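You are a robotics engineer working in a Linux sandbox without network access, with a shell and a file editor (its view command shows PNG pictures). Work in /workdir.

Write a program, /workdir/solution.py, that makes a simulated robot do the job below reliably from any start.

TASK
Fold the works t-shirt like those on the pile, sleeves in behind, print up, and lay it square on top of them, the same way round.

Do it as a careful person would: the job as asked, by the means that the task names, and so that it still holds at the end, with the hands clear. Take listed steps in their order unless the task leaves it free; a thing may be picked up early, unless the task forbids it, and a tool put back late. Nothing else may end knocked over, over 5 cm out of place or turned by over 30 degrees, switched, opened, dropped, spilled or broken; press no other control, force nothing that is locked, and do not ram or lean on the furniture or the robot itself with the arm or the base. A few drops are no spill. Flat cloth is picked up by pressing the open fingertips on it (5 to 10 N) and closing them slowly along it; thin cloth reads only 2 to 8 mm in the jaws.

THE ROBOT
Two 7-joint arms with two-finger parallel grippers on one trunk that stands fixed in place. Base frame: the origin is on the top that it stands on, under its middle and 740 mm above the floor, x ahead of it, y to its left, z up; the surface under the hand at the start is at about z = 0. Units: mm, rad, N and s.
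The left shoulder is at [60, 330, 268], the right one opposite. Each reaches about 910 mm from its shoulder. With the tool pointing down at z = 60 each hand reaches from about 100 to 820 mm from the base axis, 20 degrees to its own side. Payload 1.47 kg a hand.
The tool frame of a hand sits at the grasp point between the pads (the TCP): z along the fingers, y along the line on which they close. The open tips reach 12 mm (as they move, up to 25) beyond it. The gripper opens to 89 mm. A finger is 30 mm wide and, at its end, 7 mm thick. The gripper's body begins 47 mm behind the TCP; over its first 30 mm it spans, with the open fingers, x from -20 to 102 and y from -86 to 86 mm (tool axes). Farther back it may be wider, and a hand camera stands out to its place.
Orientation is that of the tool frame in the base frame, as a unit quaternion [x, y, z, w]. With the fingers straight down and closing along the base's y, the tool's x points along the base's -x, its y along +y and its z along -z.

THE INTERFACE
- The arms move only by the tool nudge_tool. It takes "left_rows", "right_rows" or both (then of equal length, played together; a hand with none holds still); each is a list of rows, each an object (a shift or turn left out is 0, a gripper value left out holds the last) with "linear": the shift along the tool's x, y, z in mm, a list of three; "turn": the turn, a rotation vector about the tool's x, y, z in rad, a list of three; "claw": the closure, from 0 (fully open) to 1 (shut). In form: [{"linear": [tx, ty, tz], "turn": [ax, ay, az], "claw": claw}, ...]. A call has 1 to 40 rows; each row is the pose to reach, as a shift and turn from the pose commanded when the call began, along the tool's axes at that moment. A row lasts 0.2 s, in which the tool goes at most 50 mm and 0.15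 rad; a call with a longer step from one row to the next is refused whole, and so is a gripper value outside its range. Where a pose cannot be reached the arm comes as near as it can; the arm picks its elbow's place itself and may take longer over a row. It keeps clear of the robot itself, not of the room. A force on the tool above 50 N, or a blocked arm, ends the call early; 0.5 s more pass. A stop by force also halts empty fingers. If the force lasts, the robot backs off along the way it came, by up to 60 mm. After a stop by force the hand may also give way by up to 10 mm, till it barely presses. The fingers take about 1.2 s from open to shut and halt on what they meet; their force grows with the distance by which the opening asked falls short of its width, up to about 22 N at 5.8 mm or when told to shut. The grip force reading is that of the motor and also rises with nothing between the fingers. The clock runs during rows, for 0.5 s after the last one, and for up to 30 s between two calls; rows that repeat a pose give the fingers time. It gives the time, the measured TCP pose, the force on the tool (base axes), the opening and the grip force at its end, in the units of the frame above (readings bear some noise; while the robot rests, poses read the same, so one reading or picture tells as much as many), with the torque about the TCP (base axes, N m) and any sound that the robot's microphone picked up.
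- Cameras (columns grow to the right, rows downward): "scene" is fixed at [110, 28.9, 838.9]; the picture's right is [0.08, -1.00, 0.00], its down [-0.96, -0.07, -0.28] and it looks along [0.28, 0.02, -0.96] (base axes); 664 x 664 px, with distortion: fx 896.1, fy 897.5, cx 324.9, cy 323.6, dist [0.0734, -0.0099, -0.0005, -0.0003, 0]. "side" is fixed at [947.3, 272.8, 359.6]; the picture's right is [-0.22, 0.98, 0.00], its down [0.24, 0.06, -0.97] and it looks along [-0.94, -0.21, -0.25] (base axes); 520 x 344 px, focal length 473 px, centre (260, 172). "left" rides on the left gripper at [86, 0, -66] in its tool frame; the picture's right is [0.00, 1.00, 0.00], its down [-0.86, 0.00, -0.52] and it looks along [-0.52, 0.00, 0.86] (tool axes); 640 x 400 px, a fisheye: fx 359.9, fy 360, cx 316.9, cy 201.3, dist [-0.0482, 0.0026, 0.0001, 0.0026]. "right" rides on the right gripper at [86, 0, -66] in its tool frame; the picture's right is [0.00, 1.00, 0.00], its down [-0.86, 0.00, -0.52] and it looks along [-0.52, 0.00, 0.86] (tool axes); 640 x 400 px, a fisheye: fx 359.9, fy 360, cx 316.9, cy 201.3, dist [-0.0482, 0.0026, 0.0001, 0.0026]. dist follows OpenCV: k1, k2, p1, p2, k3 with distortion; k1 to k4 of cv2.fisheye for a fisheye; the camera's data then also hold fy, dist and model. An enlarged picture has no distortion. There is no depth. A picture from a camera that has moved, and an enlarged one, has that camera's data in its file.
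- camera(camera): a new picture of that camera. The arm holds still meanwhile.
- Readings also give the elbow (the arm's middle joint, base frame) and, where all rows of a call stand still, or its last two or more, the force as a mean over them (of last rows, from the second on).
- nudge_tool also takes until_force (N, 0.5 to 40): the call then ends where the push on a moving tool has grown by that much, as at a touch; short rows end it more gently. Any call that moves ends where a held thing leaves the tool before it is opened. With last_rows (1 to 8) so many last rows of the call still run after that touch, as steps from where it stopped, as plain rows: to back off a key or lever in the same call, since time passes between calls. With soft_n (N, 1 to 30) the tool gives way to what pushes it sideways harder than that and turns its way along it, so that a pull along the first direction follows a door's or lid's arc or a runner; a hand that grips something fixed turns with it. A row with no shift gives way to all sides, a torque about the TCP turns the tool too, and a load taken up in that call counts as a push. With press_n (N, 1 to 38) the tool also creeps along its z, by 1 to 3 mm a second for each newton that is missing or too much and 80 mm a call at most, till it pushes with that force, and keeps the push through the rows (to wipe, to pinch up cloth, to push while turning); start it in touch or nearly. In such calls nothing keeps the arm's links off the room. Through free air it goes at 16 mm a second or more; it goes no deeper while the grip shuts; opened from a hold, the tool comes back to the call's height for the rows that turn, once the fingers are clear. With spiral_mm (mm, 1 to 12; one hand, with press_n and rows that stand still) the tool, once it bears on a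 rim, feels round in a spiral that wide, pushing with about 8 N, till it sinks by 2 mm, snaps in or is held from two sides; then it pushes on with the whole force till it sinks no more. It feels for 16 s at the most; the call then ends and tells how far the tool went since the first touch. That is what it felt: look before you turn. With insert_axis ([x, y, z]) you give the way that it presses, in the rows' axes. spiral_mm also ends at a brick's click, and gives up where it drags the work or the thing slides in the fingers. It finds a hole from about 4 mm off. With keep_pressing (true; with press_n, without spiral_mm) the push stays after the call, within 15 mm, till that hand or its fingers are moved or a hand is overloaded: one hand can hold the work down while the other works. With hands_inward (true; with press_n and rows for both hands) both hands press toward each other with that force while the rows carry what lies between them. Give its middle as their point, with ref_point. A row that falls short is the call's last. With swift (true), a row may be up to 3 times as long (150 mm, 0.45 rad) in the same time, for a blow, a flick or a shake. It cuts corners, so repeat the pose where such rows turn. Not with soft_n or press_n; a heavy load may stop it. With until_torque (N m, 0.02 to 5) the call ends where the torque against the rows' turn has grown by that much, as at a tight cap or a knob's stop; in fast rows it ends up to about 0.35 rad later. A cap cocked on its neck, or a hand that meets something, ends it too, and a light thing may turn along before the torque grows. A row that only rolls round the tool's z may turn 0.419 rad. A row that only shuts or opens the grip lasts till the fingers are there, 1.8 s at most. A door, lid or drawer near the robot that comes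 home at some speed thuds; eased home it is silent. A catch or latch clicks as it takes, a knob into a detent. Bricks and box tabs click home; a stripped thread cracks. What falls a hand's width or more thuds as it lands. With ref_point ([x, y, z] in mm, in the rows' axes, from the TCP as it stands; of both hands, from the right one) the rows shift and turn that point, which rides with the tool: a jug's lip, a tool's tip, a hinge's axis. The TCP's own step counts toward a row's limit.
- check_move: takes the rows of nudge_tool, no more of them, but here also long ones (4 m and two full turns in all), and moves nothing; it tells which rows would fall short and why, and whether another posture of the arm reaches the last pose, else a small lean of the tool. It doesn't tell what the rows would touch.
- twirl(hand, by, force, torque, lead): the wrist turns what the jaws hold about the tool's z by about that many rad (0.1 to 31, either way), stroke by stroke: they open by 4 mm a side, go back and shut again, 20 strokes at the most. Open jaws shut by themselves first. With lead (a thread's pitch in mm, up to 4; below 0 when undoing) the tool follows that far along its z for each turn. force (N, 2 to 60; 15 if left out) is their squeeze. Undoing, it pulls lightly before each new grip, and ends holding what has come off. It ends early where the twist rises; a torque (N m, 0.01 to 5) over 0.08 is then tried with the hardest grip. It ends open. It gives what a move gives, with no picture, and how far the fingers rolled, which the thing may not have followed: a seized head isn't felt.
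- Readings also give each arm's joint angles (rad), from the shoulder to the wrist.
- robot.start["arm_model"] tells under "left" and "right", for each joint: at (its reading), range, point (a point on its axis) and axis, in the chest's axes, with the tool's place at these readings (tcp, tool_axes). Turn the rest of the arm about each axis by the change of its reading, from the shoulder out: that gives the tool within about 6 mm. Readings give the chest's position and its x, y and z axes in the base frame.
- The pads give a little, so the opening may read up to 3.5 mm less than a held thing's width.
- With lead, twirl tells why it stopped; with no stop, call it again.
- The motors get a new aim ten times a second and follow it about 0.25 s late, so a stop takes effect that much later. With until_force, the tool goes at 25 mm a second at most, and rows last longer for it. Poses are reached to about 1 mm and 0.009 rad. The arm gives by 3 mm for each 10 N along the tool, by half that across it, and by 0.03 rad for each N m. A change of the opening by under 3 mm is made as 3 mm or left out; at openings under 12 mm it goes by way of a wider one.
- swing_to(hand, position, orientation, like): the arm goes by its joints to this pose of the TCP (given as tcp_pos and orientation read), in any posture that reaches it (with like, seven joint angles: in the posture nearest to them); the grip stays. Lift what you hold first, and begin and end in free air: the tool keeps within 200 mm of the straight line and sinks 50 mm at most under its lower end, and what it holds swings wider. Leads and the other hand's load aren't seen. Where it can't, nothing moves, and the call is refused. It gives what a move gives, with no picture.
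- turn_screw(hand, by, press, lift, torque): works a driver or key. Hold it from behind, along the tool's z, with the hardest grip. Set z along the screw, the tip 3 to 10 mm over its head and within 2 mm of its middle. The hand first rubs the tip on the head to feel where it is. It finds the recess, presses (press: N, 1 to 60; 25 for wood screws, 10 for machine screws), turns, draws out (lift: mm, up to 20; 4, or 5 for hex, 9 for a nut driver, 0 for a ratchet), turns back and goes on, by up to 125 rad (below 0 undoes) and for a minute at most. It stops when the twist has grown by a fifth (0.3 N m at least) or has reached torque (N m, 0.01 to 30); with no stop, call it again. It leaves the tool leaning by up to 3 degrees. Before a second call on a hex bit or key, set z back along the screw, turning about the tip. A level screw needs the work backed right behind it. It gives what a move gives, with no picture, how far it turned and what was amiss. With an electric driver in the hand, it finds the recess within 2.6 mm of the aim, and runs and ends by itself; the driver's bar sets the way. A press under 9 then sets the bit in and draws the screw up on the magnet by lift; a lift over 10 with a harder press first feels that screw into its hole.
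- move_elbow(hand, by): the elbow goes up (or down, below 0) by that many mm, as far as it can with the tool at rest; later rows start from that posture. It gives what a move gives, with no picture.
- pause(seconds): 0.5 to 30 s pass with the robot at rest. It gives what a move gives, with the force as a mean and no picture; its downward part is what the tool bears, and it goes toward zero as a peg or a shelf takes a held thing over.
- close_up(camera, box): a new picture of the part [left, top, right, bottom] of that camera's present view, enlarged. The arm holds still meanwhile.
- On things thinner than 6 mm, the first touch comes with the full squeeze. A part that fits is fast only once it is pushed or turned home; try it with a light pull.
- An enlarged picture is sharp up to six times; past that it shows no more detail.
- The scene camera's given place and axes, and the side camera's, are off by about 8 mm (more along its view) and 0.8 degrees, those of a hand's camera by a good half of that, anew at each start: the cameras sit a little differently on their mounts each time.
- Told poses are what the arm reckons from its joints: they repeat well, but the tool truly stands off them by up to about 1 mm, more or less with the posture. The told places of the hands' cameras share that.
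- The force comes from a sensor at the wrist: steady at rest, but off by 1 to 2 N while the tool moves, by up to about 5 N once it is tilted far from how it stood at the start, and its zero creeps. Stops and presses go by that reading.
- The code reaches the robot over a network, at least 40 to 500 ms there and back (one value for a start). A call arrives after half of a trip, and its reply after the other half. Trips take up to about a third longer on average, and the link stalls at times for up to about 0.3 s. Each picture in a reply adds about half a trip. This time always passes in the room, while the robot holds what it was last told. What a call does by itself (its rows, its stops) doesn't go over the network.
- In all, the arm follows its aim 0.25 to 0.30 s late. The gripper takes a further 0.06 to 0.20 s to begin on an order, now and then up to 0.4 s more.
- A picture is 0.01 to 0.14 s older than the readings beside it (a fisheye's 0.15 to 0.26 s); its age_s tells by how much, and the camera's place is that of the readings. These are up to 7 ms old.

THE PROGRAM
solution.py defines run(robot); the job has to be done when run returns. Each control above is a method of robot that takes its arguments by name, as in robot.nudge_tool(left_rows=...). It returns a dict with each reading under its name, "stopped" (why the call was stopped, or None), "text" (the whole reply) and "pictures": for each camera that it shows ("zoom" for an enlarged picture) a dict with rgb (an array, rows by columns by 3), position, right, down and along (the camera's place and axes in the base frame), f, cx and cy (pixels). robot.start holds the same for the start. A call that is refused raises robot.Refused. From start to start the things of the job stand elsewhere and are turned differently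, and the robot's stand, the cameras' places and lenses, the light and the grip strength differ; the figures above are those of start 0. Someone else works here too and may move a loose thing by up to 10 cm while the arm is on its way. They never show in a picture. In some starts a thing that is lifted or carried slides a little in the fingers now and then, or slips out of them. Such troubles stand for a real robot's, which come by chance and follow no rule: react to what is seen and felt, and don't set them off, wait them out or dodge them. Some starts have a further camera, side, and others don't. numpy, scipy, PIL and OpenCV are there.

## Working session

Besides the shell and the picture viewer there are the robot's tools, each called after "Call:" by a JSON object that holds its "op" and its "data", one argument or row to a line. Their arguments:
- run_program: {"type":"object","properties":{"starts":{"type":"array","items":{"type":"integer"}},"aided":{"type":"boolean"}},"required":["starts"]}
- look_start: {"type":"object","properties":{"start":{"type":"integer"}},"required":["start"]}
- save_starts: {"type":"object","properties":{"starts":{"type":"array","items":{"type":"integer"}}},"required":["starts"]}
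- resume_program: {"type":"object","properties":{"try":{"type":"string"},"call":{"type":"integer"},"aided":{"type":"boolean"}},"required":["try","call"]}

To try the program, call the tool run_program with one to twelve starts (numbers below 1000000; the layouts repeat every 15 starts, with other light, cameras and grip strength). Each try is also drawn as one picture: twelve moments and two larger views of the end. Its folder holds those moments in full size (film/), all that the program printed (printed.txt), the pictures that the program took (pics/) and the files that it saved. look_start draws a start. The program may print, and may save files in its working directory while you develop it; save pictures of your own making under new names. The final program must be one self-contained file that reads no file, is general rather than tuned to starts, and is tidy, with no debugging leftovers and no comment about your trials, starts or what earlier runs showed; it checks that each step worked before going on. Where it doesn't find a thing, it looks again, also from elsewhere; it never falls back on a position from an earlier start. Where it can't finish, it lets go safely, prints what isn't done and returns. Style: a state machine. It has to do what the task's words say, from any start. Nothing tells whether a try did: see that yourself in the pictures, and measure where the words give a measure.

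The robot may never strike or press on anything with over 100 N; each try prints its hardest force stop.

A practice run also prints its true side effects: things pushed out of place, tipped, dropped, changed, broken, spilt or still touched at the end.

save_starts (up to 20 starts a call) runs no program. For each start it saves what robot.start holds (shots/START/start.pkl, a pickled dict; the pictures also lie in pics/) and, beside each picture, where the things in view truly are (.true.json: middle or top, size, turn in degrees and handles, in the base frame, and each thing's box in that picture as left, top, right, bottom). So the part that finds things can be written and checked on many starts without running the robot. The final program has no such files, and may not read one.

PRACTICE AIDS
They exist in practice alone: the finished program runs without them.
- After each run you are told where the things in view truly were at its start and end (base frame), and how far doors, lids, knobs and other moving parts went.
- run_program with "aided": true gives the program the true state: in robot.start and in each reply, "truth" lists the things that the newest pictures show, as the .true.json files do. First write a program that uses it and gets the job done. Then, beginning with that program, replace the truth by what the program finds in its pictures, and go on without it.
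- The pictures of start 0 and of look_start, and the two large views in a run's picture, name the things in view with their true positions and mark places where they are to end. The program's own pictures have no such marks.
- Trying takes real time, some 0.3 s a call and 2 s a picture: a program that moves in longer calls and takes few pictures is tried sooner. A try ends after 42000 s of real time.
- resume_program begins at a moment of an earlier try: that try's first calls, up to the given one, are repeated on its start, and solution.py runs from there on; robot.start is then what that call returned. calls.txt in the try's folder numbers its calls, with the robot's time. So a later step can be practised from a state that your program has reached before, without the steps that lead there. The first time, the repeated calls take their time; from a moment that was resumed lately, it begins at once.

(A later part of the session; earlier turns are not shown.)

```bash
cd /workdir; sed -n 1,520p dev/main.py
```

```text
"""Fold the t-shirt like those on the pile and lay it square on top of them.

The shirt is held up taut by both shoulders, so that it hangs out flat, and is laid down with a reversal that leaves its
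lower half underneath. It is then pinched on the line of the left side fold and lifted, so that this side and its sleeve
drop behind, and is laid on the pile with a second reversal that leaves the right side underneath. The right arm does
not reach the pile's place, so the left hand slides the pile in for this and back afterwards.

Lengths are in mm, angles in degrees. A hand's pose is [x, y, z, yaw, lean towards x, lean towards y].
On the shirt, v runs from the top of the collar to the hem and u from its middle to the robot's left.
"""
import re
from contextlib import suppress
from itertools import combinations

import cv2
import numpy as np
from scipy.optimize import least_squares
from scipy.spatial.transform import Rotation

HANDS = ("left", "right")
SHOULDER = {"left": np.array([60.0, 330, 268]), "right": np.array([60.0, -330, 268])}
YAW_MIDDLE = {"left": 152.0, "right": -175.0}   # yaw, from the arm's bearing, with the last joint in mid range
FINGERS_DOWN = np.diag([-1.0, 1.0, -1.0])
WIDE_OPEN = 89.0
TIP = 24.0              # from the TCP to the tips of the shut fingers
CAMERA_AHEAD = {"left": 180, "right": -180}     # yaw with the camera on the far side of the fingers

SHIRT_LENGTH = 672.0
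PRINT_V = 141.0                     # the middle of the print's white line
CUFF_TO_MIDDLE = 316.0              # from the left cuff's upper corner to the collar, as the shirt lies
SHOULDER_GRIP = 162.0               # from the collar to each shoulder's grip, as the shirt lies
SHOULDER_V, TAUT_SPAN = 58.0, 385.0
FOLDED = np.array([362.0, 286.0])   # length and width of a folded shirt
PILE_TOP, FOLDED_TOP = 39.0, 56.0
TOLERANCE = 25.0

COLLAR_AT = np.array([225.0, -300.0])           # where the collar is laid in the first fold
PILE_AT, PILE_TURN = np.array([395.0, 130.0]), -9.0     # where both arms work well over the pile
MOST_SETBACKS = 4

RES, FAR, LEFT = 1.5, 690.0, 1050.0             # the top view: mm a cell, and its first cell
GRID = np.stack(np.meshgrid(np.arange(FAR, 40, -RES), np.arange(LEFT, -800, -RES), indexing="ij"), -1)
#DEV<
import time
LOG = open("log.txt", "w")
T0 = time.time()
TUNE = {}
DRY = 0
def say(*a):
    print(*a, file=LOG, flush=True)
def rd(v):
    return np.round(np.asarray(v, float)).astype(int).tolist()
#DEV>


class Setback(Exception):
    """A step did not work out."""


# ---------------------------------------------------------------- geometry

def norm(v):
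    return np.linalg.norm(v, axis=-1)


def unit(v):
    return np.asarray(v, float) / norm(v)


def bearing(v):
    return np.degrees(np.arctan2(v[1], v[0]))


def way(degrees):
    return np.array([np.cos(np.radians(degrees)), np.sin(np.radians(degrees))])


def nearest_turn(degrees, to, period=360):
    return to + (degrees - to + period / 2) % period - period / 2


def pose(xy, z, yaw, lean=(0, 0)):
    return np.array([xy[0], xy[1], z, yaw, lean[0], lean[1]], float)


def shifted(q, xy=(0, 0), z=0):
    return q + [xy[0], xy[1], z, 0, 0, 0]


def axes(q):
    tilt = Rotation.from_rotvec(np.radians([q[5], -q[4], 0]))
    return (tilt * Rotation.from_euler("z", q[3], degrees=True)).as_matrix() @ FINGERS_DOWN


def wrist(hand, q):
    """The middle of the wrist, from the shoulder."""
    z = axes(q)[:, 2]
    w = q[:3] - 247 * z - SHOULDER[hand]
    return w - 76 * unit(w - (w @ z) * z)


def elbow_x(hand, q):
    w = wrist(hand, q)
    d, level = norm(w), norm(w[:2])
    rise = np.arctan2(w[2], level) + np.arccos(np.clip((298 ** 2 + d * d - 351 ** 2) / (2 * 298 * d), -1, 1))
    return SHOULDER[hand][0] + 298 * np.cos(rise) * w[0] / level


def eased(hand, q):
    """The pose, leaned so that the arm reaches it and the elbow stays off the back of the bench."""
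    q = q.copy()
    out = unit(q[:2] - SHOULDER[hand][:2])
    while elbow_x(hand, q) < -60 and q[4:] @ out > -40:
        q[4:] -= out
    while norm(wrist(hand, q)) > 632 and q[4:] @ out < 110:
        q[4:] += out
    return q


def holding(hand, xy, z, yaw, lean=(0, 0)):
    """A pose with the fingertips at the given point."""
    q = pose(xy, z, yaw, lean)
    for _ in range(3):
        q[:3] = np.r_[xy, z] - TIP * axes(q)[:, 2]
        q = eased(hand, q)
    return q


def pinching(hand, xy, z, yaw):
    """A pose with both fingertips on the surface at height z, leaned only about the line on which they close."""
    ahead = way(yaw) * np.sign(way(yaw)[0])
    back = max(np.clip((260 - xy[0]) / 4, 0, 22), np.clip((230 - norm(xy - SHOULDER[hand][:2])) / 3.6, 0, 35))
    for lean in [-back] if back else range(0, 50, 5):
        q = pose(xy, z + 28, yaw, lean * ahead)
        if norm(wrist(hand, q)) < 630:
            break
    R = axes(q)
    q[2] = z - TIP * R[2, 2] + 15 * abs(R[2, 0])
    q[:2] -= 12 * R[:2, 2]
    return q


# ---------------------------------------------------------------- seeing

def camera_frame(picture):
    return np.array([picture["right"], picture["down"], picture["along"]], float).T


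def corrected(picture, error):
    """The picture with its camera put right by a mount error: a shift in mm and a turn in tenths of a degree."""
    R = camera_frame(picture)
    right, down, along = (R @ Rotation.from_rotvec(np.radians(error[3:] / 10)).as_matrix()).T
    return dict(picture, position=picture["position"] + R @ error[:3], right=right, down=down, along=along)


def project(picture, points):
    """Columns and rows of points in a hand camera's fisheye picture."""
    x, y, z = np.moveaxis((points - picture["position"]) @ camera_frame(picture), -1, 0)
    r = np.hypot(x, y) + 1e-9
    t = np.arctan2(r, z)
    scale = t * np.polyval([*picture["dist"][::-1], 1], t * t) / r
    column = np.where(t < 1.25, picture["cx"] + picture["f"] * x * scale, -1e4)
    return column.astype(np.float32), (picture["cy"] + picture["fy"] * y * scale).astype(np.float32)


def square(n):
    return np.ones((n, n), np.uint8)


class View:
    """A picture laid out on the level plane at height z, as if seen from above."""

    def __init__(self, picture, z):
        columns, rows = project(picture, np.dstack([GRID, np.full(GRID.shape[:2], z)]))
        rgb = cv2.remap(picture["rgb"], columns, rows, cv2.INTER_LINEAR).astype(np.float32)
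        red, green, blue = np.moveaxis(cv2.GaussianBlur(rgb, (0, 0), 0.8), -1, 0)
        self.light = (red + green + blue) / 3
        self.whiteness = np.minimum(red, blue)
        self.below_camera = picture["position"][:2]
        self.cloth = cv2.morphologyEx(np.uint8((blue - red) / (blue + red + 20) > 0.1), cv2.MORPH_OPEN, square(3))


def outlines(*views, least=30000):
    """The outlines of the cloth that any of the views shows."""
    cloth = np.max([view.cloth for view in views], axis=0)
    found = cv2.findContours(cloth, cv2.RETR_EXTERNAL, cv2.CHAIN_APPROX_NONE)[0]
    return [GRID[c[:, 0, 1], c[:, 0, 0]] for c in found if cv2.contourArea(c) * RES ** 2 > least]


def area(outline):
    return cv2.contourArea(outline.astype(np.float32))


def middle(outline):
    m = cv2.moments(outline.astype(np.float32))
    return np.array([m["m10"], m["m01"]]) / m["m00"]


def outline_near(xy, *views):
    return min(outlines(*views), key=lambda outline: norm(middle(outline) - xy), default=None)


def furthest(points, degrees):
    return points[np.argmax(points @ way(degrees))]


def shoulder_edges(outline):
    """The points of the shirt's near edge at which its shoulders are taken, or None if it has no such edge."""
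    from_cuff = norm(outline - furthest(outline, 120))
    if from_cuff.max() < CUFF_TO_MIDDLE + SHOULDER_GRIP + 50:
        return None
    left, collar, right = [furthest(outline[abs(from_cuff - CUFF_TO_MIDDLE - offset) < RES], 185)
                           for offset in (-SHOULDER_GRIP, 0, SHOULDER_GRIP)]
    straight = norm(collar - (left + right) / 2) < 45 and abs(bearing(left - right) - 90) < 35
    return {"left": left, "right": right} if straight else None


class Box:
    """A rectangle on the table. Its size is [along, across] its bearing."""

    def __init__(self, centre, turn, size):
        self.centre, self.turn, self.size = np.asarray(centre, float), turn, np.asarray(size, float)
        self.axes = np.array([way(turn), way(turn + 90)])

    @classmethod
    def around(cls, points, turn=None):
        if turn is None:
            turn = nearest_turn(cv2.minAreaRect(points.astype(np.float32))[2], 0, 90)
        frame = cls((0, 0), turn, (0, 0))
        low, high = frame.local(points).min(0), frame.local(points).max(0)
        return cls(frame.point(*(low + high) / 2), turn, high - low)

    def local(self, points):
        return (points - self.centre) @ self.axes.T

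    def point(self, along, across):
        return self.centre + np.array([along, across]) @ self.axes

    def outline(self):
        return np.array([self.point(*self.size * corner / 2) for corner in ((1, 1), (1, -1), (-1, -1), (-1, 1))])

    def __repr__(self): return f"Box({rd(self.centre)} {self.turn:.1f} {rd(self.size)})"  #DEV


def filled(outline):
    mask = np.zeros(GRID.shape[:2], np.uint8)
    return cv2.fillPoly(mask, [np.int32(([FAR, LEFT] - outline)[:, ::-1] / RES + 0.5)], 1)


def lettering(view, outline):
    """The box of the print's white line inside an outline, or None if it does not show whole."""
    inside = cv2.erode(filled(outline), square(7)) > 0
    dark, bright = np.percentile(view.whiteness[inside], [50, 99.5])
    white = np.uint8(inside & (view.whiteness > 0.45 * dark + 0.55 * bright))
    n, labels, stats, _ = cv2.connectedComponentsWithStats(cv2.morphologyEx(white, cv2.MORPH_CLOSE, square(7)))
    if n < 2 or bright < 1.6 * dark:
        return None
    points = GRID[labels == 1 + np.argmax(stats[1:, cv2.CC_STAT_AREA])]
    box = Box.around(points, nearest_turn(bearing(np.linalg.eigh(np.cov(points.T))[1][:, 0]), 0, 180))
    return box if box.size[1] > 140 else None


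def displaced(view, outline):
    """Whether a close view shows bare table just inside an outline, or cloth just outside it."""
    shape = filled(outline)
    depth = RES * (cv2.distanceTransform(shape, cv2.DIST_L2, 3) - cv2.distanceTransform(1 - shape, cv2.DIST_L2, 3))
    cloth = view.cloth > 0
    if not cloth.any():
        return True
    bare = ~cloth & (view.light > np.median(view.light[cloth])) & (depth > 12) & (depth < 42)
    stray = cloth & (norm(GRID - view.below_camera) < 150) & (depth < -15) & (depth > -60)
    say("   displaced", round(bare.sum() * RES ** 2), round(stray.sum() * RES ** 2)); return False  #DEV
    return (bare | stray).sum() * RES ** 2 > 1500


def shared_points(a, b):
    """Spots on the cloth that two views both show, at their places in each."""
    def texture(view):
        log = np.log(view.light + 20)
        return np.clip(128 + 500 * (log - cv2.GaussianBlur(log, (0, 0), 8)), 0, 255).astype(np.uint8)

    clear = cv2.erode(((a.light > 45) & (b.light > 45)).astype(np.uint8), square(21)) & cv2.dilate(a.cloth, square(9))
    first, second = texture(a), texture(b)
    p = cv2.goodFeaturesToTrack(first, 150, 0.03, 10, mask=clear, blockSize=7)
    if p is None:
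        return np.zeros((2, 0, 2))
    q, found, _ = cv2.calcOpticalFlowPyrLK(first, second, p, None, winSize=(21, 21), maxLevel=3)
    back = cv2.calcOpticalFlowPyrLK(second, first, q, None, winSize=(21, 21), maxLevel=3)[0]
    good = (found[:, 0] > 0) & (norm(back - p)[:, 0] < 0.5)
    return [FAR, LEFT] - RES * np.array([p[good, 0, ::-1], q[good, 0, ::-1]])


def mount_errors(shots, z=10):
    """The errors of the hand cameras' mounts with which the rays to shared spots meet best."""
    views = [View(picture, z) for _, picture in shots]
    pairs = [(i, j, *shared_points(views[i], views[j])) for i, j in combinations(range(len(shots)), 2)]

    def rays(k, xy, errors):
        hand, told = shots[k]
        true = corrected(told, errors.reshape(2, 6)[HANDS.index(hand)])
        d = (np.c_[xy, np.full(len(xy), z)] - told["position"]) @ camera_frame(told) @ camera_frame(true).T
        slope = d[:, :2] / d[:, 2:]
        return true["position"][:2] + slope * (z - true["position"][2]), slope

    def misfit(errors):
        parts = [np.tile(errors / 40, 100)]     # small errors are likelier; spread out, this escapes the robust loss
        for i, j, in_i, in_j in pairs:
            (p, s), (q, t) = rays(i, in_i, errors), rays(j, in_j, errors)
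            gap, spread = p - q, s - t
            rise = -(gap * spread).sum(1) / ((spread ** 2).sum(1) + 0.001)
            parts.append((gap + rise[:, None] * spread).ravel() / 3)
        return np.concatenate(parts)

    return dict(zip(HANDS, least_squares(misfit, np.zeros(12), loss="cauchy").x.reshape(2, 6)))


# ---------------------------------------------------------------- moving

def between(start, end, speed):
    """For each hand, the poses of the rows of a straight move."""
    rows = 1
    for hand in end:
        d = end[hand] - start[hand]
        turns = [Rotation.from_matrix(axes(start[hand] + s * d)) for s in np.linspace(0, 1, 9)]
        turn = 8 * max((a.inv() * b).magnitude() for a, b in zip(turns, turns[1:]))
        rows = max(rows, int(np.ceil(norm(d[:3]) / (0.2 * speed))), int(np.ceil(turn / 0.145)))
    return {hand: list(np.linspace(start[hand], end[hand], rows + 1)[1:]) for hand in end}


class Arms:
    """Moves the hands by poses in the base frame and keeps the newest readings."""

    def __init__(self, robot):
        self.robot = robot
        self.readings = dict(robot.start)
        self.yaw = {hand: YAW_MIDDLE[hand] + bearing(self.position(hand) - SHOULDER[hand]) for hand in HANDS}
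        self.trail = None   # while the hands hold the shirt, the poses that they have gone through
        self.calls = 0  #DEV

    def call(self, control, **arguments):
        self.calls += 1  #DEV
        try:
            reply = getattr(self.robot, control)(**arguments)
        except self.robot.Refused as refusal:
            raise Setback(f"a move was refused ({refusal})") from None
        self.readings.update(reply)
        if control not in ("camera", "check_move"): self.log(control[:5], reply)  #DEV
        return reply

    def position(self, hand):
        return np.array(self.readings[hand + "_tcp_pos"], float)

    def rotation(self, hand):
        return Rotation.from_quat(self.readings[hand + "_orientation"]).as_matrix()

    def force(self, hand):
        return np.array(self.readings[hand + "_wrist_force"], float)

    def width(self, hand):
        return self.readings[hand + "_grip_width"]

    def at(self, hand):
        p, R = self.position(hand), self.rotation(hand)
        level = norm(R[:2, 2])
        lean = R[:2, 2] / max(level, 1e-9) * np.degrees(np.arctan2(level, -R[2, 2]))
        upright = axes(pose(p, 0, 0, lean)).T @ R
        return pose(p, p[2], nearest_turn(-bearing(upright[:, 0]), self.yaw[hand]), lean)

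    def row(self, hand, q, opening):
        R = self.rotation(hand)
        row = {"linear": (R.T @ (q[:3] - self.position(hand))).tolist(),
               "turn": Rotation.from_matrix(R.T @ axes(q)).as_rotvec().tolist()}
        return row if opening is None else dict(row, claw=1 - opening / WIDE_OPEN)

    def play(self, paths, opening=None, **options):
        """Runs through a pose a row. After a row that falls short it carries on from where the hands are."""
        shortfalls = 0
        while any(paths.values()):
            rows = {hand + "_rows": [self.row(hand, q, opening) for q in path[:40]] for hand, path in paths.items()}
            reply = self.call("nudge_tool", **rows, **options)
            ends = [why for key, why in reply.items() if "out of reach" in key]
            stop = reply["stopped"]
            if stop and "left the tool" in stop and self.trail is None:     # open jaws came off a touch
                ends, stop = ends + [stop], None
            short = [int(row) for why in ends + [stop or ""] for row in re.findall(r"row (\d+)", why)[:1]]
            done = min(short + [len(path[:40]) for path in paths.values()])
            self.yaw.update({hand: path[done - 1][3] for hand, path in paths.items()})
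            if self.trail is not None:
                self.trail += [{hand: path[k] for hand, path in paths.items()} for k in range(done)]
            shortfalls += bool(short)
            if stop or shortfalls > 8:
                raise Setback(f"a move ended early ({stop or 'out of reach'})")
            paths = {hand: path[done:] for hand, path in paths.items()}
            if short and any(paths.values()):
                link = between({hand: self.at(hand) for hand in paths},
                               {hand: path[:2][-1] for hand, path in paths.items()}, 200)
                paths = {hand: link[hand] + path[2:] for hand, path in paths.items()}

    def go(self, *goals, speed=230, opening=None, **options):
        """Moves straight from goal to goal. Each gives a pose for the same hands."""
        start = {hand: self.at(hand) for hand in goals[0]}
        paths = {hand: [] for hand in start}
        for goal in goals:
            end = {hand: eased(hand, q) if q[2] > 100 else q for hand, q in goal.items()}
            for hand, part in between(start, end, speed).items():
                paths[hand] += part
            start = end
        self.play(paths, opening, **options)

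    def swing(self, hand, q, elbow_out=0.0):
        """Goes to a pose by the joints, into the posture with the elbow up, or so many rad out to the right."""
        q = eased(hand, q)
        towards, sign = bearing(wrist(hand, q)), -1 if hand == "left" else 1
        like = [sign * (np.radians(towards) - elbow_out), elbow_out / 2, sign * elbow_out, 1.7, 0, 1.4,
                -sign * np.radians(q[3] - towards - YAW_MIDDLE[hand])]
        self.call("swing_to", hand=hand, position=q[:3].tolist(), like=[float(v) for v in like],
                  orientation=Rotation.from_matrix(axes(q)).as_quat().tolist())
        self.yaw[hand] = q[3]

    def reaches(self, hand, q):
        path = between({hand: self.at(hand)}, {hand: q}, 230)[hand]
        rows = [self.row(hand, step, None) for step in path]
        return "fall short" not in self.call("check_move", **{hand + "_rows": rows})["text"]

    def raise_elbows(self):
        """Brings an elbow that has drifted towards the back of the bench up again."""
        for hand in HANDS:
            if self.readings[hand + "_elbow"][0] < -70:
                self.call("move_elbow", hand=hand, by=80)

    def picture(self, hand):
        picture = self.call("camera", camera=hand)["pictures"][hand]
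        return dict(picture, position=np.array(picture["position"], float))

    def hover(self, grips, opening):
        """Brings the hands over their grips. A right elbow that reaches far goes out, to leave the left arm room."""
        for hand, q in grips.items():
            y = max(q[1], 0) if hand == "left" else min(q[1], -100)
            self.swing(hand, pose((max(q[0], 280), y), 210, q[3], q[4:]), float(hand == "right" and q[0] > 450))
        self.go({hand: shifted(q, z=100) for hand, q in grips.items()}, opening=opening)
        self.raise_elbows()

    def pinch(self, grips, opening, press):
        self.go({hand: shifted(q, z=45) for hand, q in grips.items()})
        self.raise_elbows()
        self.go({hand: shifted(q, z=7) for hand, q in grips.items()}, speed=100)
        rows = [{"claw": 1 - opening / WIDE_OPEN}] * 3 + [{"claw": 1.0}]
        if DRY: self.trail = []; return self.call("nudge_tool", **{hand + "_rows": rows for hand in grips})  #DEV
        self.call("nudge_tool", **{hand + "_rows": rows for hand in grips}, press_n=press)
        self.trail = [{hand: shifted(q, z=5) for hand, q in grips.items()}]
        self.check_hold()

    def check_hold(self):
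        for hand in HANDS:
            if DRY: return  #DEV
            if self.width(hand) < 1:
                raise Setback(f"the {hand} hand holds no cloth")

    def carry(self, *goals, speed):
        self.go(*goals, speed=speed)
        self.check_hold()

    def tighten(self, tension, most):
        """Moves the hands apart until the cloth between them pulls so hard. Returns by how much."""
        gone = 0.0
        while gone < most:
            if DRY: return 20  #DEV
            apart = unit(self.position("left") - self.position("right"))
            missing = tension - (self.force("right") - self.force("left")) @ apart / 2
            say("   tension", round(gone), round(tension - missing, 1), round(norm(self.position("left") - self.position("right"))))  #DEV
            if missing < 0.4:
                break
            step = np.clip(missing / 0.15, 6, 16)
            self.carry({hand: shifted(self.at(hand), side * step / 2 * apart[:2]) for hand, side in zip(HANDS, (1, -1))},
                       speed=100)
            gone += step
        return gone

    def release(self):
        """Opens both hands and draws them off the cloth."""
        self.trail, paths = None, {}
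        for hand in HANDS:
            q = self.at(hand)
            back = 70 * unit([0, 0, 0.3] - axes(q)[:, 2])
            paths[hand] = [shifted(q, share * back[:2], share * back[2]) for share in (0, 0.12, 0.45, 1)]
        self.play(paths, 45)

    def let_go(self):
        """Takes the shirt back the way it came, sets it down and lifts the hands clear."""
        if self.trail is not None:
            with suppress(Setback):
                self.go(*self.trail[::-1])
            with suppress(Setback):
                self.release()
        for hand in HANDS:
            with suppress(Setback):
                q = self.at(hand)
                if q[2] < 200:
                    self.go({hand: shifted(q, (40, 0), 200 - q[2])}, opening=WIDE_OPEN)
#DEV<

    def log(self, tag, reply):
        L = self.readings
        short = [k[:5] + " " + v[:110] for k, v in reply.items() if "out of reach" in k]
        say(f"#{self.calls} {tag} {L['time_s']:.0f}/{time.time()-T0:.0f}", *[f"|{rd(self.at(h))} F{self.force(h).round(1).tolist()} w{self.width(h)} e{rd(L[h + '_elbow'])}".replace(", ", ",") for h in HANDS], short or "", (reply.get("stopped") or "")[:120], reply.get("sound") or "")

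    def snap(self, *cams):
        for c in cams:
            if c in self.robot.start["pictures"]:
                self.call("camera", camera=c)
        self.truth()

    def truth(self):
        for t in self.readings.get("truth", []):
            if "own_corners" in t:
                say("   truth", *[str(rd(t[k])).replace(", ", ",") for k in ("own_corners", "neck", "top_z", "corners")])
            elif "yaw" in t:
                say("   tpile", rd(t["centre"]), t["yaw"])
#DEV>
```

```bash
cd /workdir; sed -n 520,850p dev/main.py
```

```text
# ---------------------------------------------------------------- the job

def from_behind(y, x=380):
    """A viewing pose with the camera on the robot's side of the fingers."""
    return pose((x, y), 450, 0, (-22, 0))


def from_ahead(hand, xy, turn=0, lean=14):
    """A viewing pose with the camera on the far side of the fingers."""
    return pose(xy, 430, turn + CAMERA_AHEAD[hand], lean * way(turn))


class Job:
    """Each state is a method that does one step, checks it and returns the next state."""

    def __init__(self, robot):
        self.arms = Arms(robot)
        self.errors = {hand: np.zeros(6) for hand in HANDS}
        self.shirt = None       # the shirt's outline
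        self.half = None        # the box of the folded shirt's top face, as it lies after the first fold
        self.side_v = None      # where each hand takes the line of the side fold
        self.pile = None
        self.home = None        # the pile's own place, while it is away from there
        self.setbacks = 0
        self.undone = ["the shirt is not folded and on the pile"]

    def view(self, hand, z):
        return View(corrected(self.arms.picture(hand), self.errors[hand]), z)

    def find(self, name, hand, box, z, measure):
        """Looks down on a box, and from other places if need be, until measure finds something in the view."""
        for offset in ((45, 0), (70, 90), (70, -90), (-20, 0)):
            self.arms.swing(hand, from_ahead(hand, box.point(*offset), box.turn, 22))
            found = measure(self.view(hand, z))
            if found is not None:
                return found
        raise Setback(f"{name} is not in sight")

    def find_pile(self, beyond_y=-np.inf):
        def measure(view):
            view.cloth[GRID[..., 1] < beyond_y] = 0
            boxes = [Box.around(outline) for outline in outlines(view)]
            boxes = [box for box in boxes if all(abs(box.size - FOLDED) < 35)]
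            return min(boxes, key=lambda box: norm(box.centre - self.pile.centre), default=None)

        self.pile = self.find("the pile", "left", self.pile, PILE_TOP - 5, measure)
        self.arms.truth()  #DEV
        say("pile", self.pile)  #DEV

    def find_stack(self):
        """The box round the pile with the shirt on it, and the box of the print on top (None if that is hidden)."""
        def measure(view):
            outline = outline_near(self.pile.centre, view)
            return None if outline is None else (Box.around(outline), lettering(view, outline))

        stack, letters = self.find("the pile", "left", self.pile, FOLDED_TOP, measure)
        self.arms.snap("side")  #DEV
        say("packet", stack, "print", letters, letters and rd(self.pile.local(letters.centre)))  #DEV
        return stack, letters

    def check_place(self, name, hands, outline, z):
        if any([displaced(self.view(hand, z), outline) for hand in hands]):
            raise Setback(f"{name} has been moved")

    def push_pile(self, goal):
        """Slides the pile sideways into a box, with both open fingertips against its lowest shirt."""
        arms, pile = self.arms, self.pile
        shift, turn = goal.centre - pile.centre, goal.turn - pile.turn
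        along, across = Box((0, 0), pile.turn + turn / 2, (0, 0)).local(shift)
        side = np.sign(across)
        touch = np.clip(-along / abs(across), -0.4, 0.4) * pile.size[1] / 2    # so that the push aims at the middle
        lean = 8 if side > 0 else 0     # keeps the fingers off the shirt on top

        def beside(share, gap=0, z=0):
            box = Box(pile.centre + share * shift, pile.turn + share * turn, pile.size)
            xy = box.point(touch, -side * (pile.size[1] / 2 + 15 + 0.2 * lean + gap))
            return {"left": pose(xy, 14.5 + 0.24 * lean + z, box.turn + 180 - 90 * side, lean * side * box.axes[1])}

        arms.swing("left", beside(0, 40, 150)["left"])
        self.check_place("the pile", ["left"], pile.outline(), PILE_TOP / 2)
        self.home = self.home or pile
        arms.go(beside(0, 40, 60), beside(0, 25), opening=WIDE_OPEN)
        arms.go(beside(0), beside(0.5), beside(1), speed=110)
        self.pile = goal
        arms.go(beside(1, 30, 10), beside(1, 40, 150))

    # The states, in their order.

    def survey(self):
        """Finds the shirt and the pile, and how the hand cameras sit on their mounts."""
        arms, shots = self.arms, []

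        def shoot(hand, q):
            arms.swing(hand, q)
            shots.append((hand, arms.picture(hand)))
            return shots[-1][1]

        shoot("left", from_behind(480))
        for hand, y in (("right", -50), ("left", 700), ("right", -350), ("left", 250)):
            shoot(hand, from_behind(y))
            found = sorted(outlines(*[View(picture, 15) for _, picture in shots]), key=area)
            if len(found) > 1:
                break
        else:
            raise Setback("the shirt and the pile are not both in sight")
        shirt, self.pile = found[-1], Box.around(found[-2])
        shoot("right", from_ahead("right", (380, -220)))
        y = furthest(shirt, 50)[1]
        of_shirt = [shoot("left", from_behind(y)), shoot("left", from_ahead("left", (380, y)))]
        shoot("left", from_ahead("left", self.pile.centre, self.pile.turn, 22))
        self.errors = mount_errors(shots)
        self.shirt = outline_near(middle(shirt), *[View(corrected(p, self.errors["left"]), 6) for p in of_shirt])
        if self.shirt is None:
            raise Setback("the shirt is no longer in sight")
        say("pile", self.pile, "errors", {h: rd(e) for h, e in self.errors.items()})  #DEV
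        return self.take_shoulders

    def take_shoulders(self):
        arms, opening = self.arms, 50
        edge = shoulder_edges(self.shirt)
        if edge is None:
            raise Setback("the shirt's shoulders do not show")
        turn = bearing(edge["left"] - edge["right"]) - 90
        say("grips", rd(turn), rd(edge["left"]), rd(edge["right"]))  #DEV

        def grip(hand, depth):
            if DRY: return pinching(hand, edge[hand] + depth * way(turn), DRY, turn + CAMERA_AHEAD[hand])  #DEV
            return pinching(hand, edge[hand] + depth * way(turn), 0, turn + CAMERA_AHEAD[hand])

        arms.hover({hand: grip(hand, 16) for hand in HANDS}, opening)
        self.check_place("the shirt", HANDS, self.shirt, 6)
        grips = {}
        for hand in HANDS:      # as near to the edge as the arm's own base allows
            depth = next((d for d in range(TUNE["deep"], 40, 4) if arms.reaches(hand, grip(hand, d - 2))), None)
            if depth is None:
                raise Setback(f"the {hand} hand does not reach its shoulder of the shirt")
            grips[hand] = grip(hand, depth)
            say("   depth", depth)  #DEV
        arms.pinch(grips, opening, 7)
        return self.fold_across

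    def fold_across(self):
        """Hangs the shirt out, lays its lower half down away from the robot and its upper half back over that."""
        arms, span = self.arms, TAUT_SPAN - 40
        hang = SHIRT_LENGTH - SHOULDER_V
        start = {hand: arms.at(hand) for hand in HANDS}
        aside = (start["left"][1] + start["right"][1]) / 2 - COLLAR_AT[1]

        def spread(v, z, lean=-30, share=0.0):
            x, y = COLLAR_AT + (v, share * aside)
            z += DRY  #DEV
            return {hand: holding(hand, (x, y + side * span / 2), z, CAMERA_AHEAD[hand], (lean, 0))
                    for hand, side in zip(HANDS, (1, -1))}

        arms.carry({hand: shifted(q, (30, 0), 70) for hand, q in start.items()}, spread(75, 300, share=0.8),
                   spread(65, 540, share=0.5), spread(45, hang + 35, share=0.25), spread(25, hang + 35), speed=230)
        span += arms.tighten(3, 90)
        arms.truth()  #DEV
        fold, h = FOLDED[0], TUNE["h1"]
        arms.carry(spread(45, hang - 20), spread(fold + 48, h), spread(fold - 17, h - 10), spread(fold - 122, h - 105),
                   spread(SHOULDER_V + 75, 135, -22), spread(SHOULDER_V + 16, 65, -22), speed=190)
        # The last of the way is straight down, or the collar, which hangs ahead of the hands, would be tucked under.
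        arms.carry(spread(SHOULDER_V + 16, 14, -22), spread(SHOULDER_V - TUNE["pull"], 12, -22), speed=100)
        arms.release()
        arms.go({"left": pose((380, 150), 260, 180), "right": pose((400, COLLAR_AT[1] - 150), 260, -180)}, opening=WIDE_OPEN)
        return self.measure_half

    def measure_half(self):
        """Checks the first fold and finds, from the print and the folded edge, where the side folds belong."""
        def measure(view):
            outline = outline_near(expected.centre, view)
            letters = None if outline is None else lettering(view, outline)
            return None if letters is None else (outline, letters)

        expected = Box(COLLAR_AT + (FOLDED[0] / 2, 0), 0, FOLDED)
#DEV<
        if DRY:
            self.arms.swing("right", from_ahead("right", expected.point(45, 0), 0, 22))
            self.half, self.side_v, self.shirt = expected, {"left": 84, "right": 336}, Box(expected.centre, 0, (362, 500)).outline()
            return self.fetch_pile
#DEV>
        self.shirt, letters = self.find("the print", "right", expected, 10, measure)
        self.arms.truth()  #DEV
        v, u = (letters.local(self.shirt) + (PRINT_V, 0)).T
        on_fold = (abs(u) < FOLDED[1] / 2) & (v > PRINT_V + 100)
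        if on_fold.sum() < 100:
            raise Setback("the first fold came out far too short")
        skew, length = np.polyfit(u[on_fold], v[on_fold], 1)
        say("half", letters, "skew", round(np.degrees(skew), 1), "length", round(length), "collar", round(v[abs(u) < 100].min()), "sides", rd([u.min(), u.max()]))  #DEV
        if abs(length - FOLDED[0]) > 2 * TOLERANCE or abs(skew) > 0.25:
            raise Setback("the first fold came out askew or at the wrong length")
        frame = Box(letters.centre, letters.turn - np.degrees(skew) / 2, letters.size)
        self.half = Box(frame.point(length / 2 - PRINT_V, 0), frame.turn, (length, FOLDED[1]))
        v, u = (self.half.local(self.shirt) + (length / 2, 0)).T
        hem = max(2 * length + 10 - SHIRT_LENGTH, SHOULDER_V - 3)
        self.side_v = {"left": hem + TUNE["hem"], "right": v[abs(u - FOLDED[1] / 2) < 15].max() - 26}
        return self.fetch_pile

    def fetch_pile(self):
        """Slides the pile in beside the shirt."""
        shirt_y = self.shirt[:, 1].max()
        self.find_pile(shirt_y + 15)
        pile = self.pile
        turn = pile.turn + np.clip(PILE_TURN - pile.turn, -18, 18)
        y = max(PILE_AT[1], shirt_y + 165 + 130 * abs(way(turn)[1]))
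        if pile.centre[1] > y + 30:
            sideways = (pile.turn + turn) / 2 - 90
            slant = np.clip(nearest_turn(bearing([PILE_AT[0], y] - pile.centre) - sideways, 0), -20, 20)
            heading = way(sideways + slant)
            goal = Box(pile.centre + heading * (y - pile.centre[1]) / heading[1], turn, pile.size)
            say("goal", goal, round(slant))  #DEV
            if DRY: self.pile = goal; return self.take_side  #DEV
            self.push_pile(goal)
            self.find_pile(shirt_y + 15)
            if norm(self.pile.centre - goal.centre) > 50:
                raise Setback("the pile did not slide along")
        return self.take_side

    def take_side(self):
        """Pinches all layers on the line of the left side fold, at the hem and at the first fold."""
        arms, half, opening = self.arms, self.half, TUNE["open2"]
        grips = {hand: pinching(hand, half.point(self.side_v[hand] - half.size[0] / 2, TUNE["u"]), 3, half.turn + CAMERA_AHEAD[hand])
                 for hand in HANDS}
        grips = {hand: shifted(q, z=DRY) for hand, q in grips.items()}  #DEV
        say("side grips", rd(list(self.side_v.values())))  #DEV
        arms.hover(grips, opening)
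        self.check_place("the shirt", HANDS, self.shirt, 8)
        arms.pinch(grips, opening, TUNE["press"])
        return self.lay_on_pile

    def lay_on_pile(self):
        """Lifts the shirt, lays its right side on the pile going right and its middle back over that."""
        arms, half = self.arms, self.half
        target = Box(self.pile.point(-8, 0), self.pile.turn, half.size)
        v = {"left": self.side_v["left"] - 3, "right": self.side_v["right"] + 3}
        edge, h, ridge = FOLDED[1] / 2, TUNE["h"], TUNE["open2"] / 2 - 3

        def pair(box, u, z, *leans):
            return {hand: holding(hand, box.point(v[hand] - half.size[0] / 2, u), z, box.turn + CAMERA_AHEAD[hand], lean * box.axes[1])
                    for hand, lean in zip(HANDS, leans)}

        def over_pile(u, height, left=-25, right=0):
            if DRY: height += 21  #DEV
            return pair(target, u, PILE_TOP + height, left, right)

        arms.carry(pair(half, edge, 70 + DRY, 0, 0), pair(half, edge + 10, 230, -20, 0), pair(half, edge + 60, 420, -20, 0),
                   pair(half, edge + 150, 550, -20, 0), over_pile(90, 505), speed=200)
        arms.snap("side")  #DEV
        arms.carry(over_pile(75, 455), over_pile(5, 345), over_pile(50 - edge, h + 8), over_pile(-60 - edge, h + 3), speed=170)
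        end = -TUNE["lean3"]
        arms.carry(over_pile(-edge, h - 3), over_pile(92 - edge, h - 80), over_pile(184 - edge, h - 172, end, end / 2),
                   over_pile(edge - ridge, 24, end, end), speed=160)
        arms.release()
        arms.go({"left": shifted(arms.at("left"), (40, 40), 70), "right": shifted(arms.at("right"), (0, -60), 90)}, opening=WIDE_OPEN)
        arms.swing("right", pose((420, -480), 300, -180))
        if DRY: return None  #DEV
        return self.inspect

    def inspect(self):
        """Checks that the print is on top and that the shirt keeps within the pile's edges."""
        stack, letters = self.find_stack()
        self.undone = []
        if letters is None:
            self.undone.append("the print does not lie flat on top")
        elif abs(self.pile.local(letters.centre)[1]) > TOLERANCE or abs(letters.turn - self.pile.turn) > 10:
            self.undone.append("the shirt does not lie square on the pile")
        if np.any(abs(self.pile.local(stack.outline())) > FOLDED / 2 + TOLERANCE):
            self.undone.append("the shirt sticks out over the pile")
        return self.return_pile

    def return_pile(self):
        """Slides the pile back to its place, and looks whether it has arrived."""
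        if self.home and abs(self.home.local(self.pile.centre)[1]) > 15:
            self.push_pile(self.home)
            return self.relocate_pile
        return self.finish

    def relocate_pile(self):
        stack = self.find_stack()[0]
        self.pile = Box(stack.centre, stack.turn, self.pile.size)
        if self.home and abs(self.home.local(self.pile.centre)[1]) > 15 and self.setbacks < MOST_SETBACKS:
            self.setbacks += 1
            return self.return_pile
        return self.finish

    def finish(self):
        if self.home and norm(self.home.centre - self.pile.centre) > 2 * TOLERANCE:
            self.undone.append("the pile is not back in its place")
        print("Not done: " + "; ".join(self.undone) if self.undone else "Done: the shirt lies folded on the pile.")

    def recover(self, state, setback):
        """Lets go safely. Returns the state from which to try again, or the one that tidies up."""
        print(f"In {state.__name__}: {setback}.")
        say("SETBACK", setback)  #DEV
        self.arms.snap("side", "scene")  #DEV
        self.arms.let_go()
        self.setbacks += 1
        tidying = state in (self.inspect, self.return_pile, self.relocate_pile)
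        if self.setbacks >= MOST_SETBACKS or state == self.measure_half:
            return self.finish if tidying or not self.home else self.relocate_pile
        if tidying:
            return self.relocate_pile
        return self.measure_half if self.half else self.survey


def run(robot):
    job = Job(robot)
#DEV<
    TUNE.update(deep=6, h1=316, pull=5, hem=22, open2=66, press=9, u=136, h=268, lean3=15)
    t = [t for t in robot.start.get("truth", []) if "own_corners" in t]
    if t:
        variant = VARIANTS.get(LAYOUTS.index((int(t[0]["centre"][0]), int(t[0]["centre"][1]))), {})
        TUNE.update(variant); globals().update({k: v for k, v in variant.items() if k.isupper()})
        say(variant)
#DEV>
    state = job.survey
    while state:
        say("==", state.__name__)  #DEV
        try:
            state = state()
        except Setback as setback:
            state = job.recover(state, setback)
#DEV<
LAYOUTS = [(329,128),(327,36),(319,43),(308,-146),(333,86),(345,77),(343,70),(320,-158),(348,75),(325,-90),(342,-59),(326,44),(309,-99),(317,69),(332,46)]
WIDE = dict(SHOULDER_GRIP=177, SHOULDER_V=64, TAUT_SPAN=420)
VARIANTS = {0: {}, 1: dict(pull=15), 2: dict(WIDE), 3: dict(WIDE, pull=15), 4: {}, 5: dict(pull=15, lean3=30), 7: dict(WIDE, lean3=30), 8: dict(open2=60, press=8, u=138),
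  9: dict(deep=10, pull=25), 11: dict(WIDE, pull=15, open2=74, u=132), 12: dict(pull=15, h=276), 14: dict(hem=14)}
#DEV>
```

```bash
cd /workdir; cat dev/build.py dev/vw.py dev/pk.py dev/hf.py dev/dry.sh dev/py; ls runs | tail -40; ls shots
```

```text
import re,sys
s=open('/workdir/dev/main.py').read()
if len(sys.argv)>1:
    s=re.sub(r'#DEV<\n.*?#DEV>\n','',s,flags=re.S)
    s=''.join(l for l in s.splitlines(True) if '#DEV' not in l)
    s=re.sub(r'\n{4,}','\n\n\n',s).rstrip()+'\n'
open('/workdir/solution.py','w').write(s)
import sys, json, glob, os
from lib import *
from PIL import Image
def load(path):
    p=json.load(open(path[:-4]+'.json'))
    for k in ('position','right','down','along'): p[k]=np.array(p[k],float)
    p['rgb']=np.array(Image.open(path).convert('RGB'))
    return p
def grid(im,xr,yr,res,step=100):
    im=im.copy()
    for x in range(int(np.ceil(xr[0]/step))*step,int(xr[1])+1,step):
        r=int((xr[1]-x)/res); 
        cv2.putText(im,str(x),(2,r+4),0,0.4,(255,0,0),1)
        for y in range(int(np.ceil(yr[0]/step))*step,int(yr[1])+1,step):
            c=int((yr[1]-y)/res); cv2.drawMarker(im,(c,r),(255,0,0),cv2.MARKER_CROSS,5,1)
    for y in range(int(np.ceil(yr[0]/step))*step,int(yr[1])+1,step):
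        c=int((yr[1]-y)/res); cv2.putText(im,str(y),(c-14,12),0,0.4,(255,0,0),1)
    return im
def omap(path,z=3,xr=(-50,750),yr=(-700,950),res=1.5):
    return grid(ortho(load(path),z,xr,yr,res),xr,yr,res)
def save(im,name='/workdir/pics/v.png'): Image.fromarray(im).save(name)
def tile(ims,cols):
    h=max(i.shape[0] for i in ims); w=max(i.shape[1] for i in ims)
    rows=(len(ims)+cols-1)//cols
    M=np.zeros((h*rows,w*cols,3),np.uint8)
    for k,i in enumerate(ims): M[(k//cols)*h:(k//cols)*h+i.shape[0],(k%cols)*w:(k%cols)*w+i.shape[1]]=i
    return M
def pics(run,start,cam='*'):
    return sorted(f for f in glob.glob(f'/workdir/runs/{run:03d}_start{start}/pics/*_{cam}.png'))
def label(im,t):
    im=np.ascontiguousarray(im); cv2.putText(im,str(t),(30,im.shape[0]-8),0,0.6,(255,255,0),2); return im
def fit(im,h):
    return cv2.resize(im,(int(im.shape[1]*h/im.shape[0]),h),interpolation=cv2.INTER_AREA)
def both(fl,fr,z=3,xr=(50,720),yr=(-620,480),res=2.0):
    a,c=ortho(load(fl),z,xr,yr,res),ortho(load(fr),z,xr,yr,res)
    ys=np.arange(yr[1],yr[0],-res)[None,:]
    mid=(load(fl)['position'][1]+load(fr)['position'][1])/2
    da,dc=a.max(2)<45,c.max(2)<45
    use=np.where(da&~dc,False,np.where(dc&~da,True,ys>mid))
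    return grid(np.where(use[...,None],a,c),xr,yr,res)
def start_truth(s):
    for f in glob.glob(f'/workdir/shots/{s%15}/pics/*.true.json'):
        for t in json.load(open(f))['things']:
            if 'own_corners' in t: return t
def mark(im,p,xr,yr,res,c=(255,255,0),r=3):
    cv2.circle(im,(int(round((yr[1]-p[1])/res)),int(round((xr[1]-p[0])/res))),r,c,1)
import ast,re
def errs(run,s):
    for l in open(f'/workdir/runs/{run:03d}_start{s}/log.txt'):
        if 'errors' in l: return {k:np.array(v,float) for k,v in ast.literal_eval(l.split('errors')[1].strip()).items()}
def cload(f):
    import cal
    m=re.search(r'(\d+)_start(\d+)',f); p=load(f)
    return cal.corrected(p,errs(int(m[1]),int(m[2]))['left' if 'left' in os.path.basename(f) else 'right'])
def cmap(f,z,xr,yr,res): return grid(ortho(cload(f),z,xr,yr,res),xr,yr,res)
def cboth(fl,fr,z,xr,yr,res):
    pl,pr=cload(fl),cload(fr); a,c=ortho(pl,z,xr,yr,res),ortho(pr,z,xr,yr,res)
    ys=np.arange(yr[1],yr[0],-res)[None,:]; mid=(pl['position'][1]+pr['position'][1])/2
    da,dc=a.max(2)<45,c.max(2)<45
    return grid(np.where(np.where(da&~dc,False,np.where(dc&~da,True,ys>mid))[...,None],a,c),xr,yr,res)
def high(run,s,cam): return [f for f in pics(run,s,cam)[1:] if json.load(open(f[:-4]+'.json'))['position'][2]>480]
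"""./py pk.py RUN [index]: packets in the pile's frame (white box = pile 352x277)"""
from vw import *
import os; os.chdir('/tmp')
run=int(sys.argv[1]); idx=int(sys.argv[2]) if len(sys.argv)>2 else -2
S=sorted(int(f.split('start')[1]) for f in glob.glob(f'/workdir/runs/{run:03d}_start*'))
ims=[]
for s in S:
    L=open(f'/workdir/runs/{run:03d}_start{s}/log.txt').read().split('\n')
    P=[l for l in L if l.startswith('packet')]
    if len(P)<-idx: continue
    i=L.index(P[idx]); T=[l for l in L[:i] if 'tpile' in l and ', 29]' in l]
    if T: x,y,_,t=map(float,re.findall(r'-?[\d.]+',T[-1])); t-=90
    else: x,y,t=map(float,re.findall(r'-?[\d.]+',[l for l in L[:i] if l.startswith('pile')][-1])[:3]); x-=4
    p=cload(high(run,s,'left')[idx]); a=np.array([np.cos(np.radians(t)),np.sin(np.radians(t))]); b=np.array([-a[1],a[0]])
    V,U=np.meshgrid(np.arange(225,-225,-1.),np.arange(200,-200,-1.),indexing='ij')
    X=np.dstack([x+V*a[0]+U*b[0],y+V*a[1]+U*b[1],np.full(V.shape,56.)])
    import main as M
    im=cv2.remap(p['rgb'],*M.project(p,X),cv2.INTER_LINEAR)
    for k in (0,25):
        for r in (225-186-k,225+186+k): im[r,200-143:200+143:4 if k else 2]=(255,255,0) if not k else (255,0,0)
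        for c in (200-143-k,200+143+k): im[225-186:225+186:4 if k else 2,c]=(255,255,0) if not k else (255,0,0)
    ims.append(label(im,s)); tr=[l for l in L[:i] if 'truth' in l]
    print(s,P[idx][7:],'top',tr[-1].split()[3] if tr else '')
save(tile(ims,4))
from vw import *
run=int(sys.argv[1]); S=[int(a) for a in sys.argv[2:]] or sorted(int(f.split('start')[1]) for f in glob.glob(f'/workdir/runs/{run:03d}_start*'))
ims=[label(cmap(high(run,s,'right')[-1],10,(170,650),(-600,0),1.5),s) for s in S if 'half Box' in open(f'/workdir/runs/{run:03d}_start{s}/log.txt').read()]
save(tile(ims,4))
#!/bin/bash
cd /workdir/dev; sed -i "s/^DRY = 0/DRY = ${D:-1}/" main.py; python3 build.py; OMP_NUM_THREADS=1 python3 fake3.py "$@" | grep -v survey; sed -i 's/^DRY = .*/DRY = 0/' main.py; python3 build.py
#!/bin/bash
cd /workdir/dev; PYTHONPATH=/workdir/dev:$PYTHONPATH python3 "$@"
017_start0
017_start1
017_start14
017_start3
018_start0
018_start1
018_start10
018_start12
018_start13
018_start14
018_start2
018_start3
018_start5
018_start6
018_start7
018_start9
019_start15
019_start16
019_start17
019_start18
019_start20
019_start21
019_start22
019_start23
019_start24
019_start25
019_start28
019_start29
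020_start30
020_start31
020_start32
020_start33
020_start34
020_start35
020_start37
020_start38
020_start39
020_start41
020_start42
020_start44
0
1
10
11
12
13
14
2
3
4
5
6
7
8
9
```

Call:
{"op": "save_starts", "data": {
  "starts": [200,201,202,203,204,205,206,207,208,209,210,211,212,213,214,215,216,217,218,219]
}}

```text
shots/200: start.pkl, pics/000_scene.true.json, pics/000_right.true.json, pics/000_left.true.json, pics/000_side.true.json
shots/201: start.pkl, pics/000_scene.true.json, pics/000_right.true.json, pics/000_left.true.json, pics/000_side.true.json
shots/202: start.pkl, pics/000_scene.true.json, pics/000_right.true.json, pics/000_left.true.json, pics/000_side.true.json
shots/203: start.pkl, pics/000_scene.true.json, pics/000_right.true.json, pics/000_left.true.json, pics/000_side.true.json
shots/204: start.pkl, pics/000_scene.true.json, pics/000_right.true.json, pics/000_left.true.json, pics/000_side.true.json
shots/205: start.pkl, pics/000_scene.true.json, pics/000_right.true.json, pics/000_left.true.json, pics/000_side.true.json
shots/206: start.pkl, pics/000_scene.true.json, pics/000_right.true.json, pics/000_left.true.json, pics/000_side.true.json
shots/207: start.pkl, pics/000_scene.true.json, pics/000_right.true.json, pics/000_left.true.json, pics/000_side.true.json
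shots/208: start.pkl, pics/000_scene.true.json, pics/000_right.true.json, pics/000_left.true.json, pics/000_side.true.json
shots/209: start.pkl, pics/000_scene.true.json, pics/000_right.true.json, pics/000_left.true.json, pics/000_side.true.json
shots/210: start.pkl, pics/000_scene.true.json, pics/000_right.true.json, pics/000_left.true.json, pics/000_side.true.json
shots/211: start.pkl, pics/000_scene.true.json, pics/000_right.true.json, pics/000_left.true.json, pics/000_side.true.json
shots/212: start.pkl, pics/000_scene.true.json, pics/000_right.true.json, pics/000_left.true.json, pics/000_side.true.json
shots/213: start.pkl, pics/000_scene.true.json, pics/000_right.true.json, pics/000_left.true.json, pics/000_side.true.json
shots/214: start.pkl, pics/000_scene.true.json, pics/000_right.true.json, pics/000_left.true.json, pics/000_side.true.json
shots/215: start.pkl, pics/000_scene.true.json, pics/000_right.true.json, pics/000_left.true.json, pics/000_side.true.json
shots/216: start.pkl, pics/000_scene.true.json, pics/000_right.true.json, pics/000_left.true.json, pics/000_side.true.json
shots/217: start.pkl, pics/000_scene.true.json, pics/000_right.true.json, pics/000_left.true.json, pics/000_side.true.json
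shots/218: start.pkl, pics/000_scene.true.json, pics/000_right.true.json, pics/000_left.true.json, pics/000_side.true.json
shots/219: start.pkl, pics/000_scene.true.json, pics/000_right.true.json, pics/000_left.true.json, pics/000_side.true.json
```

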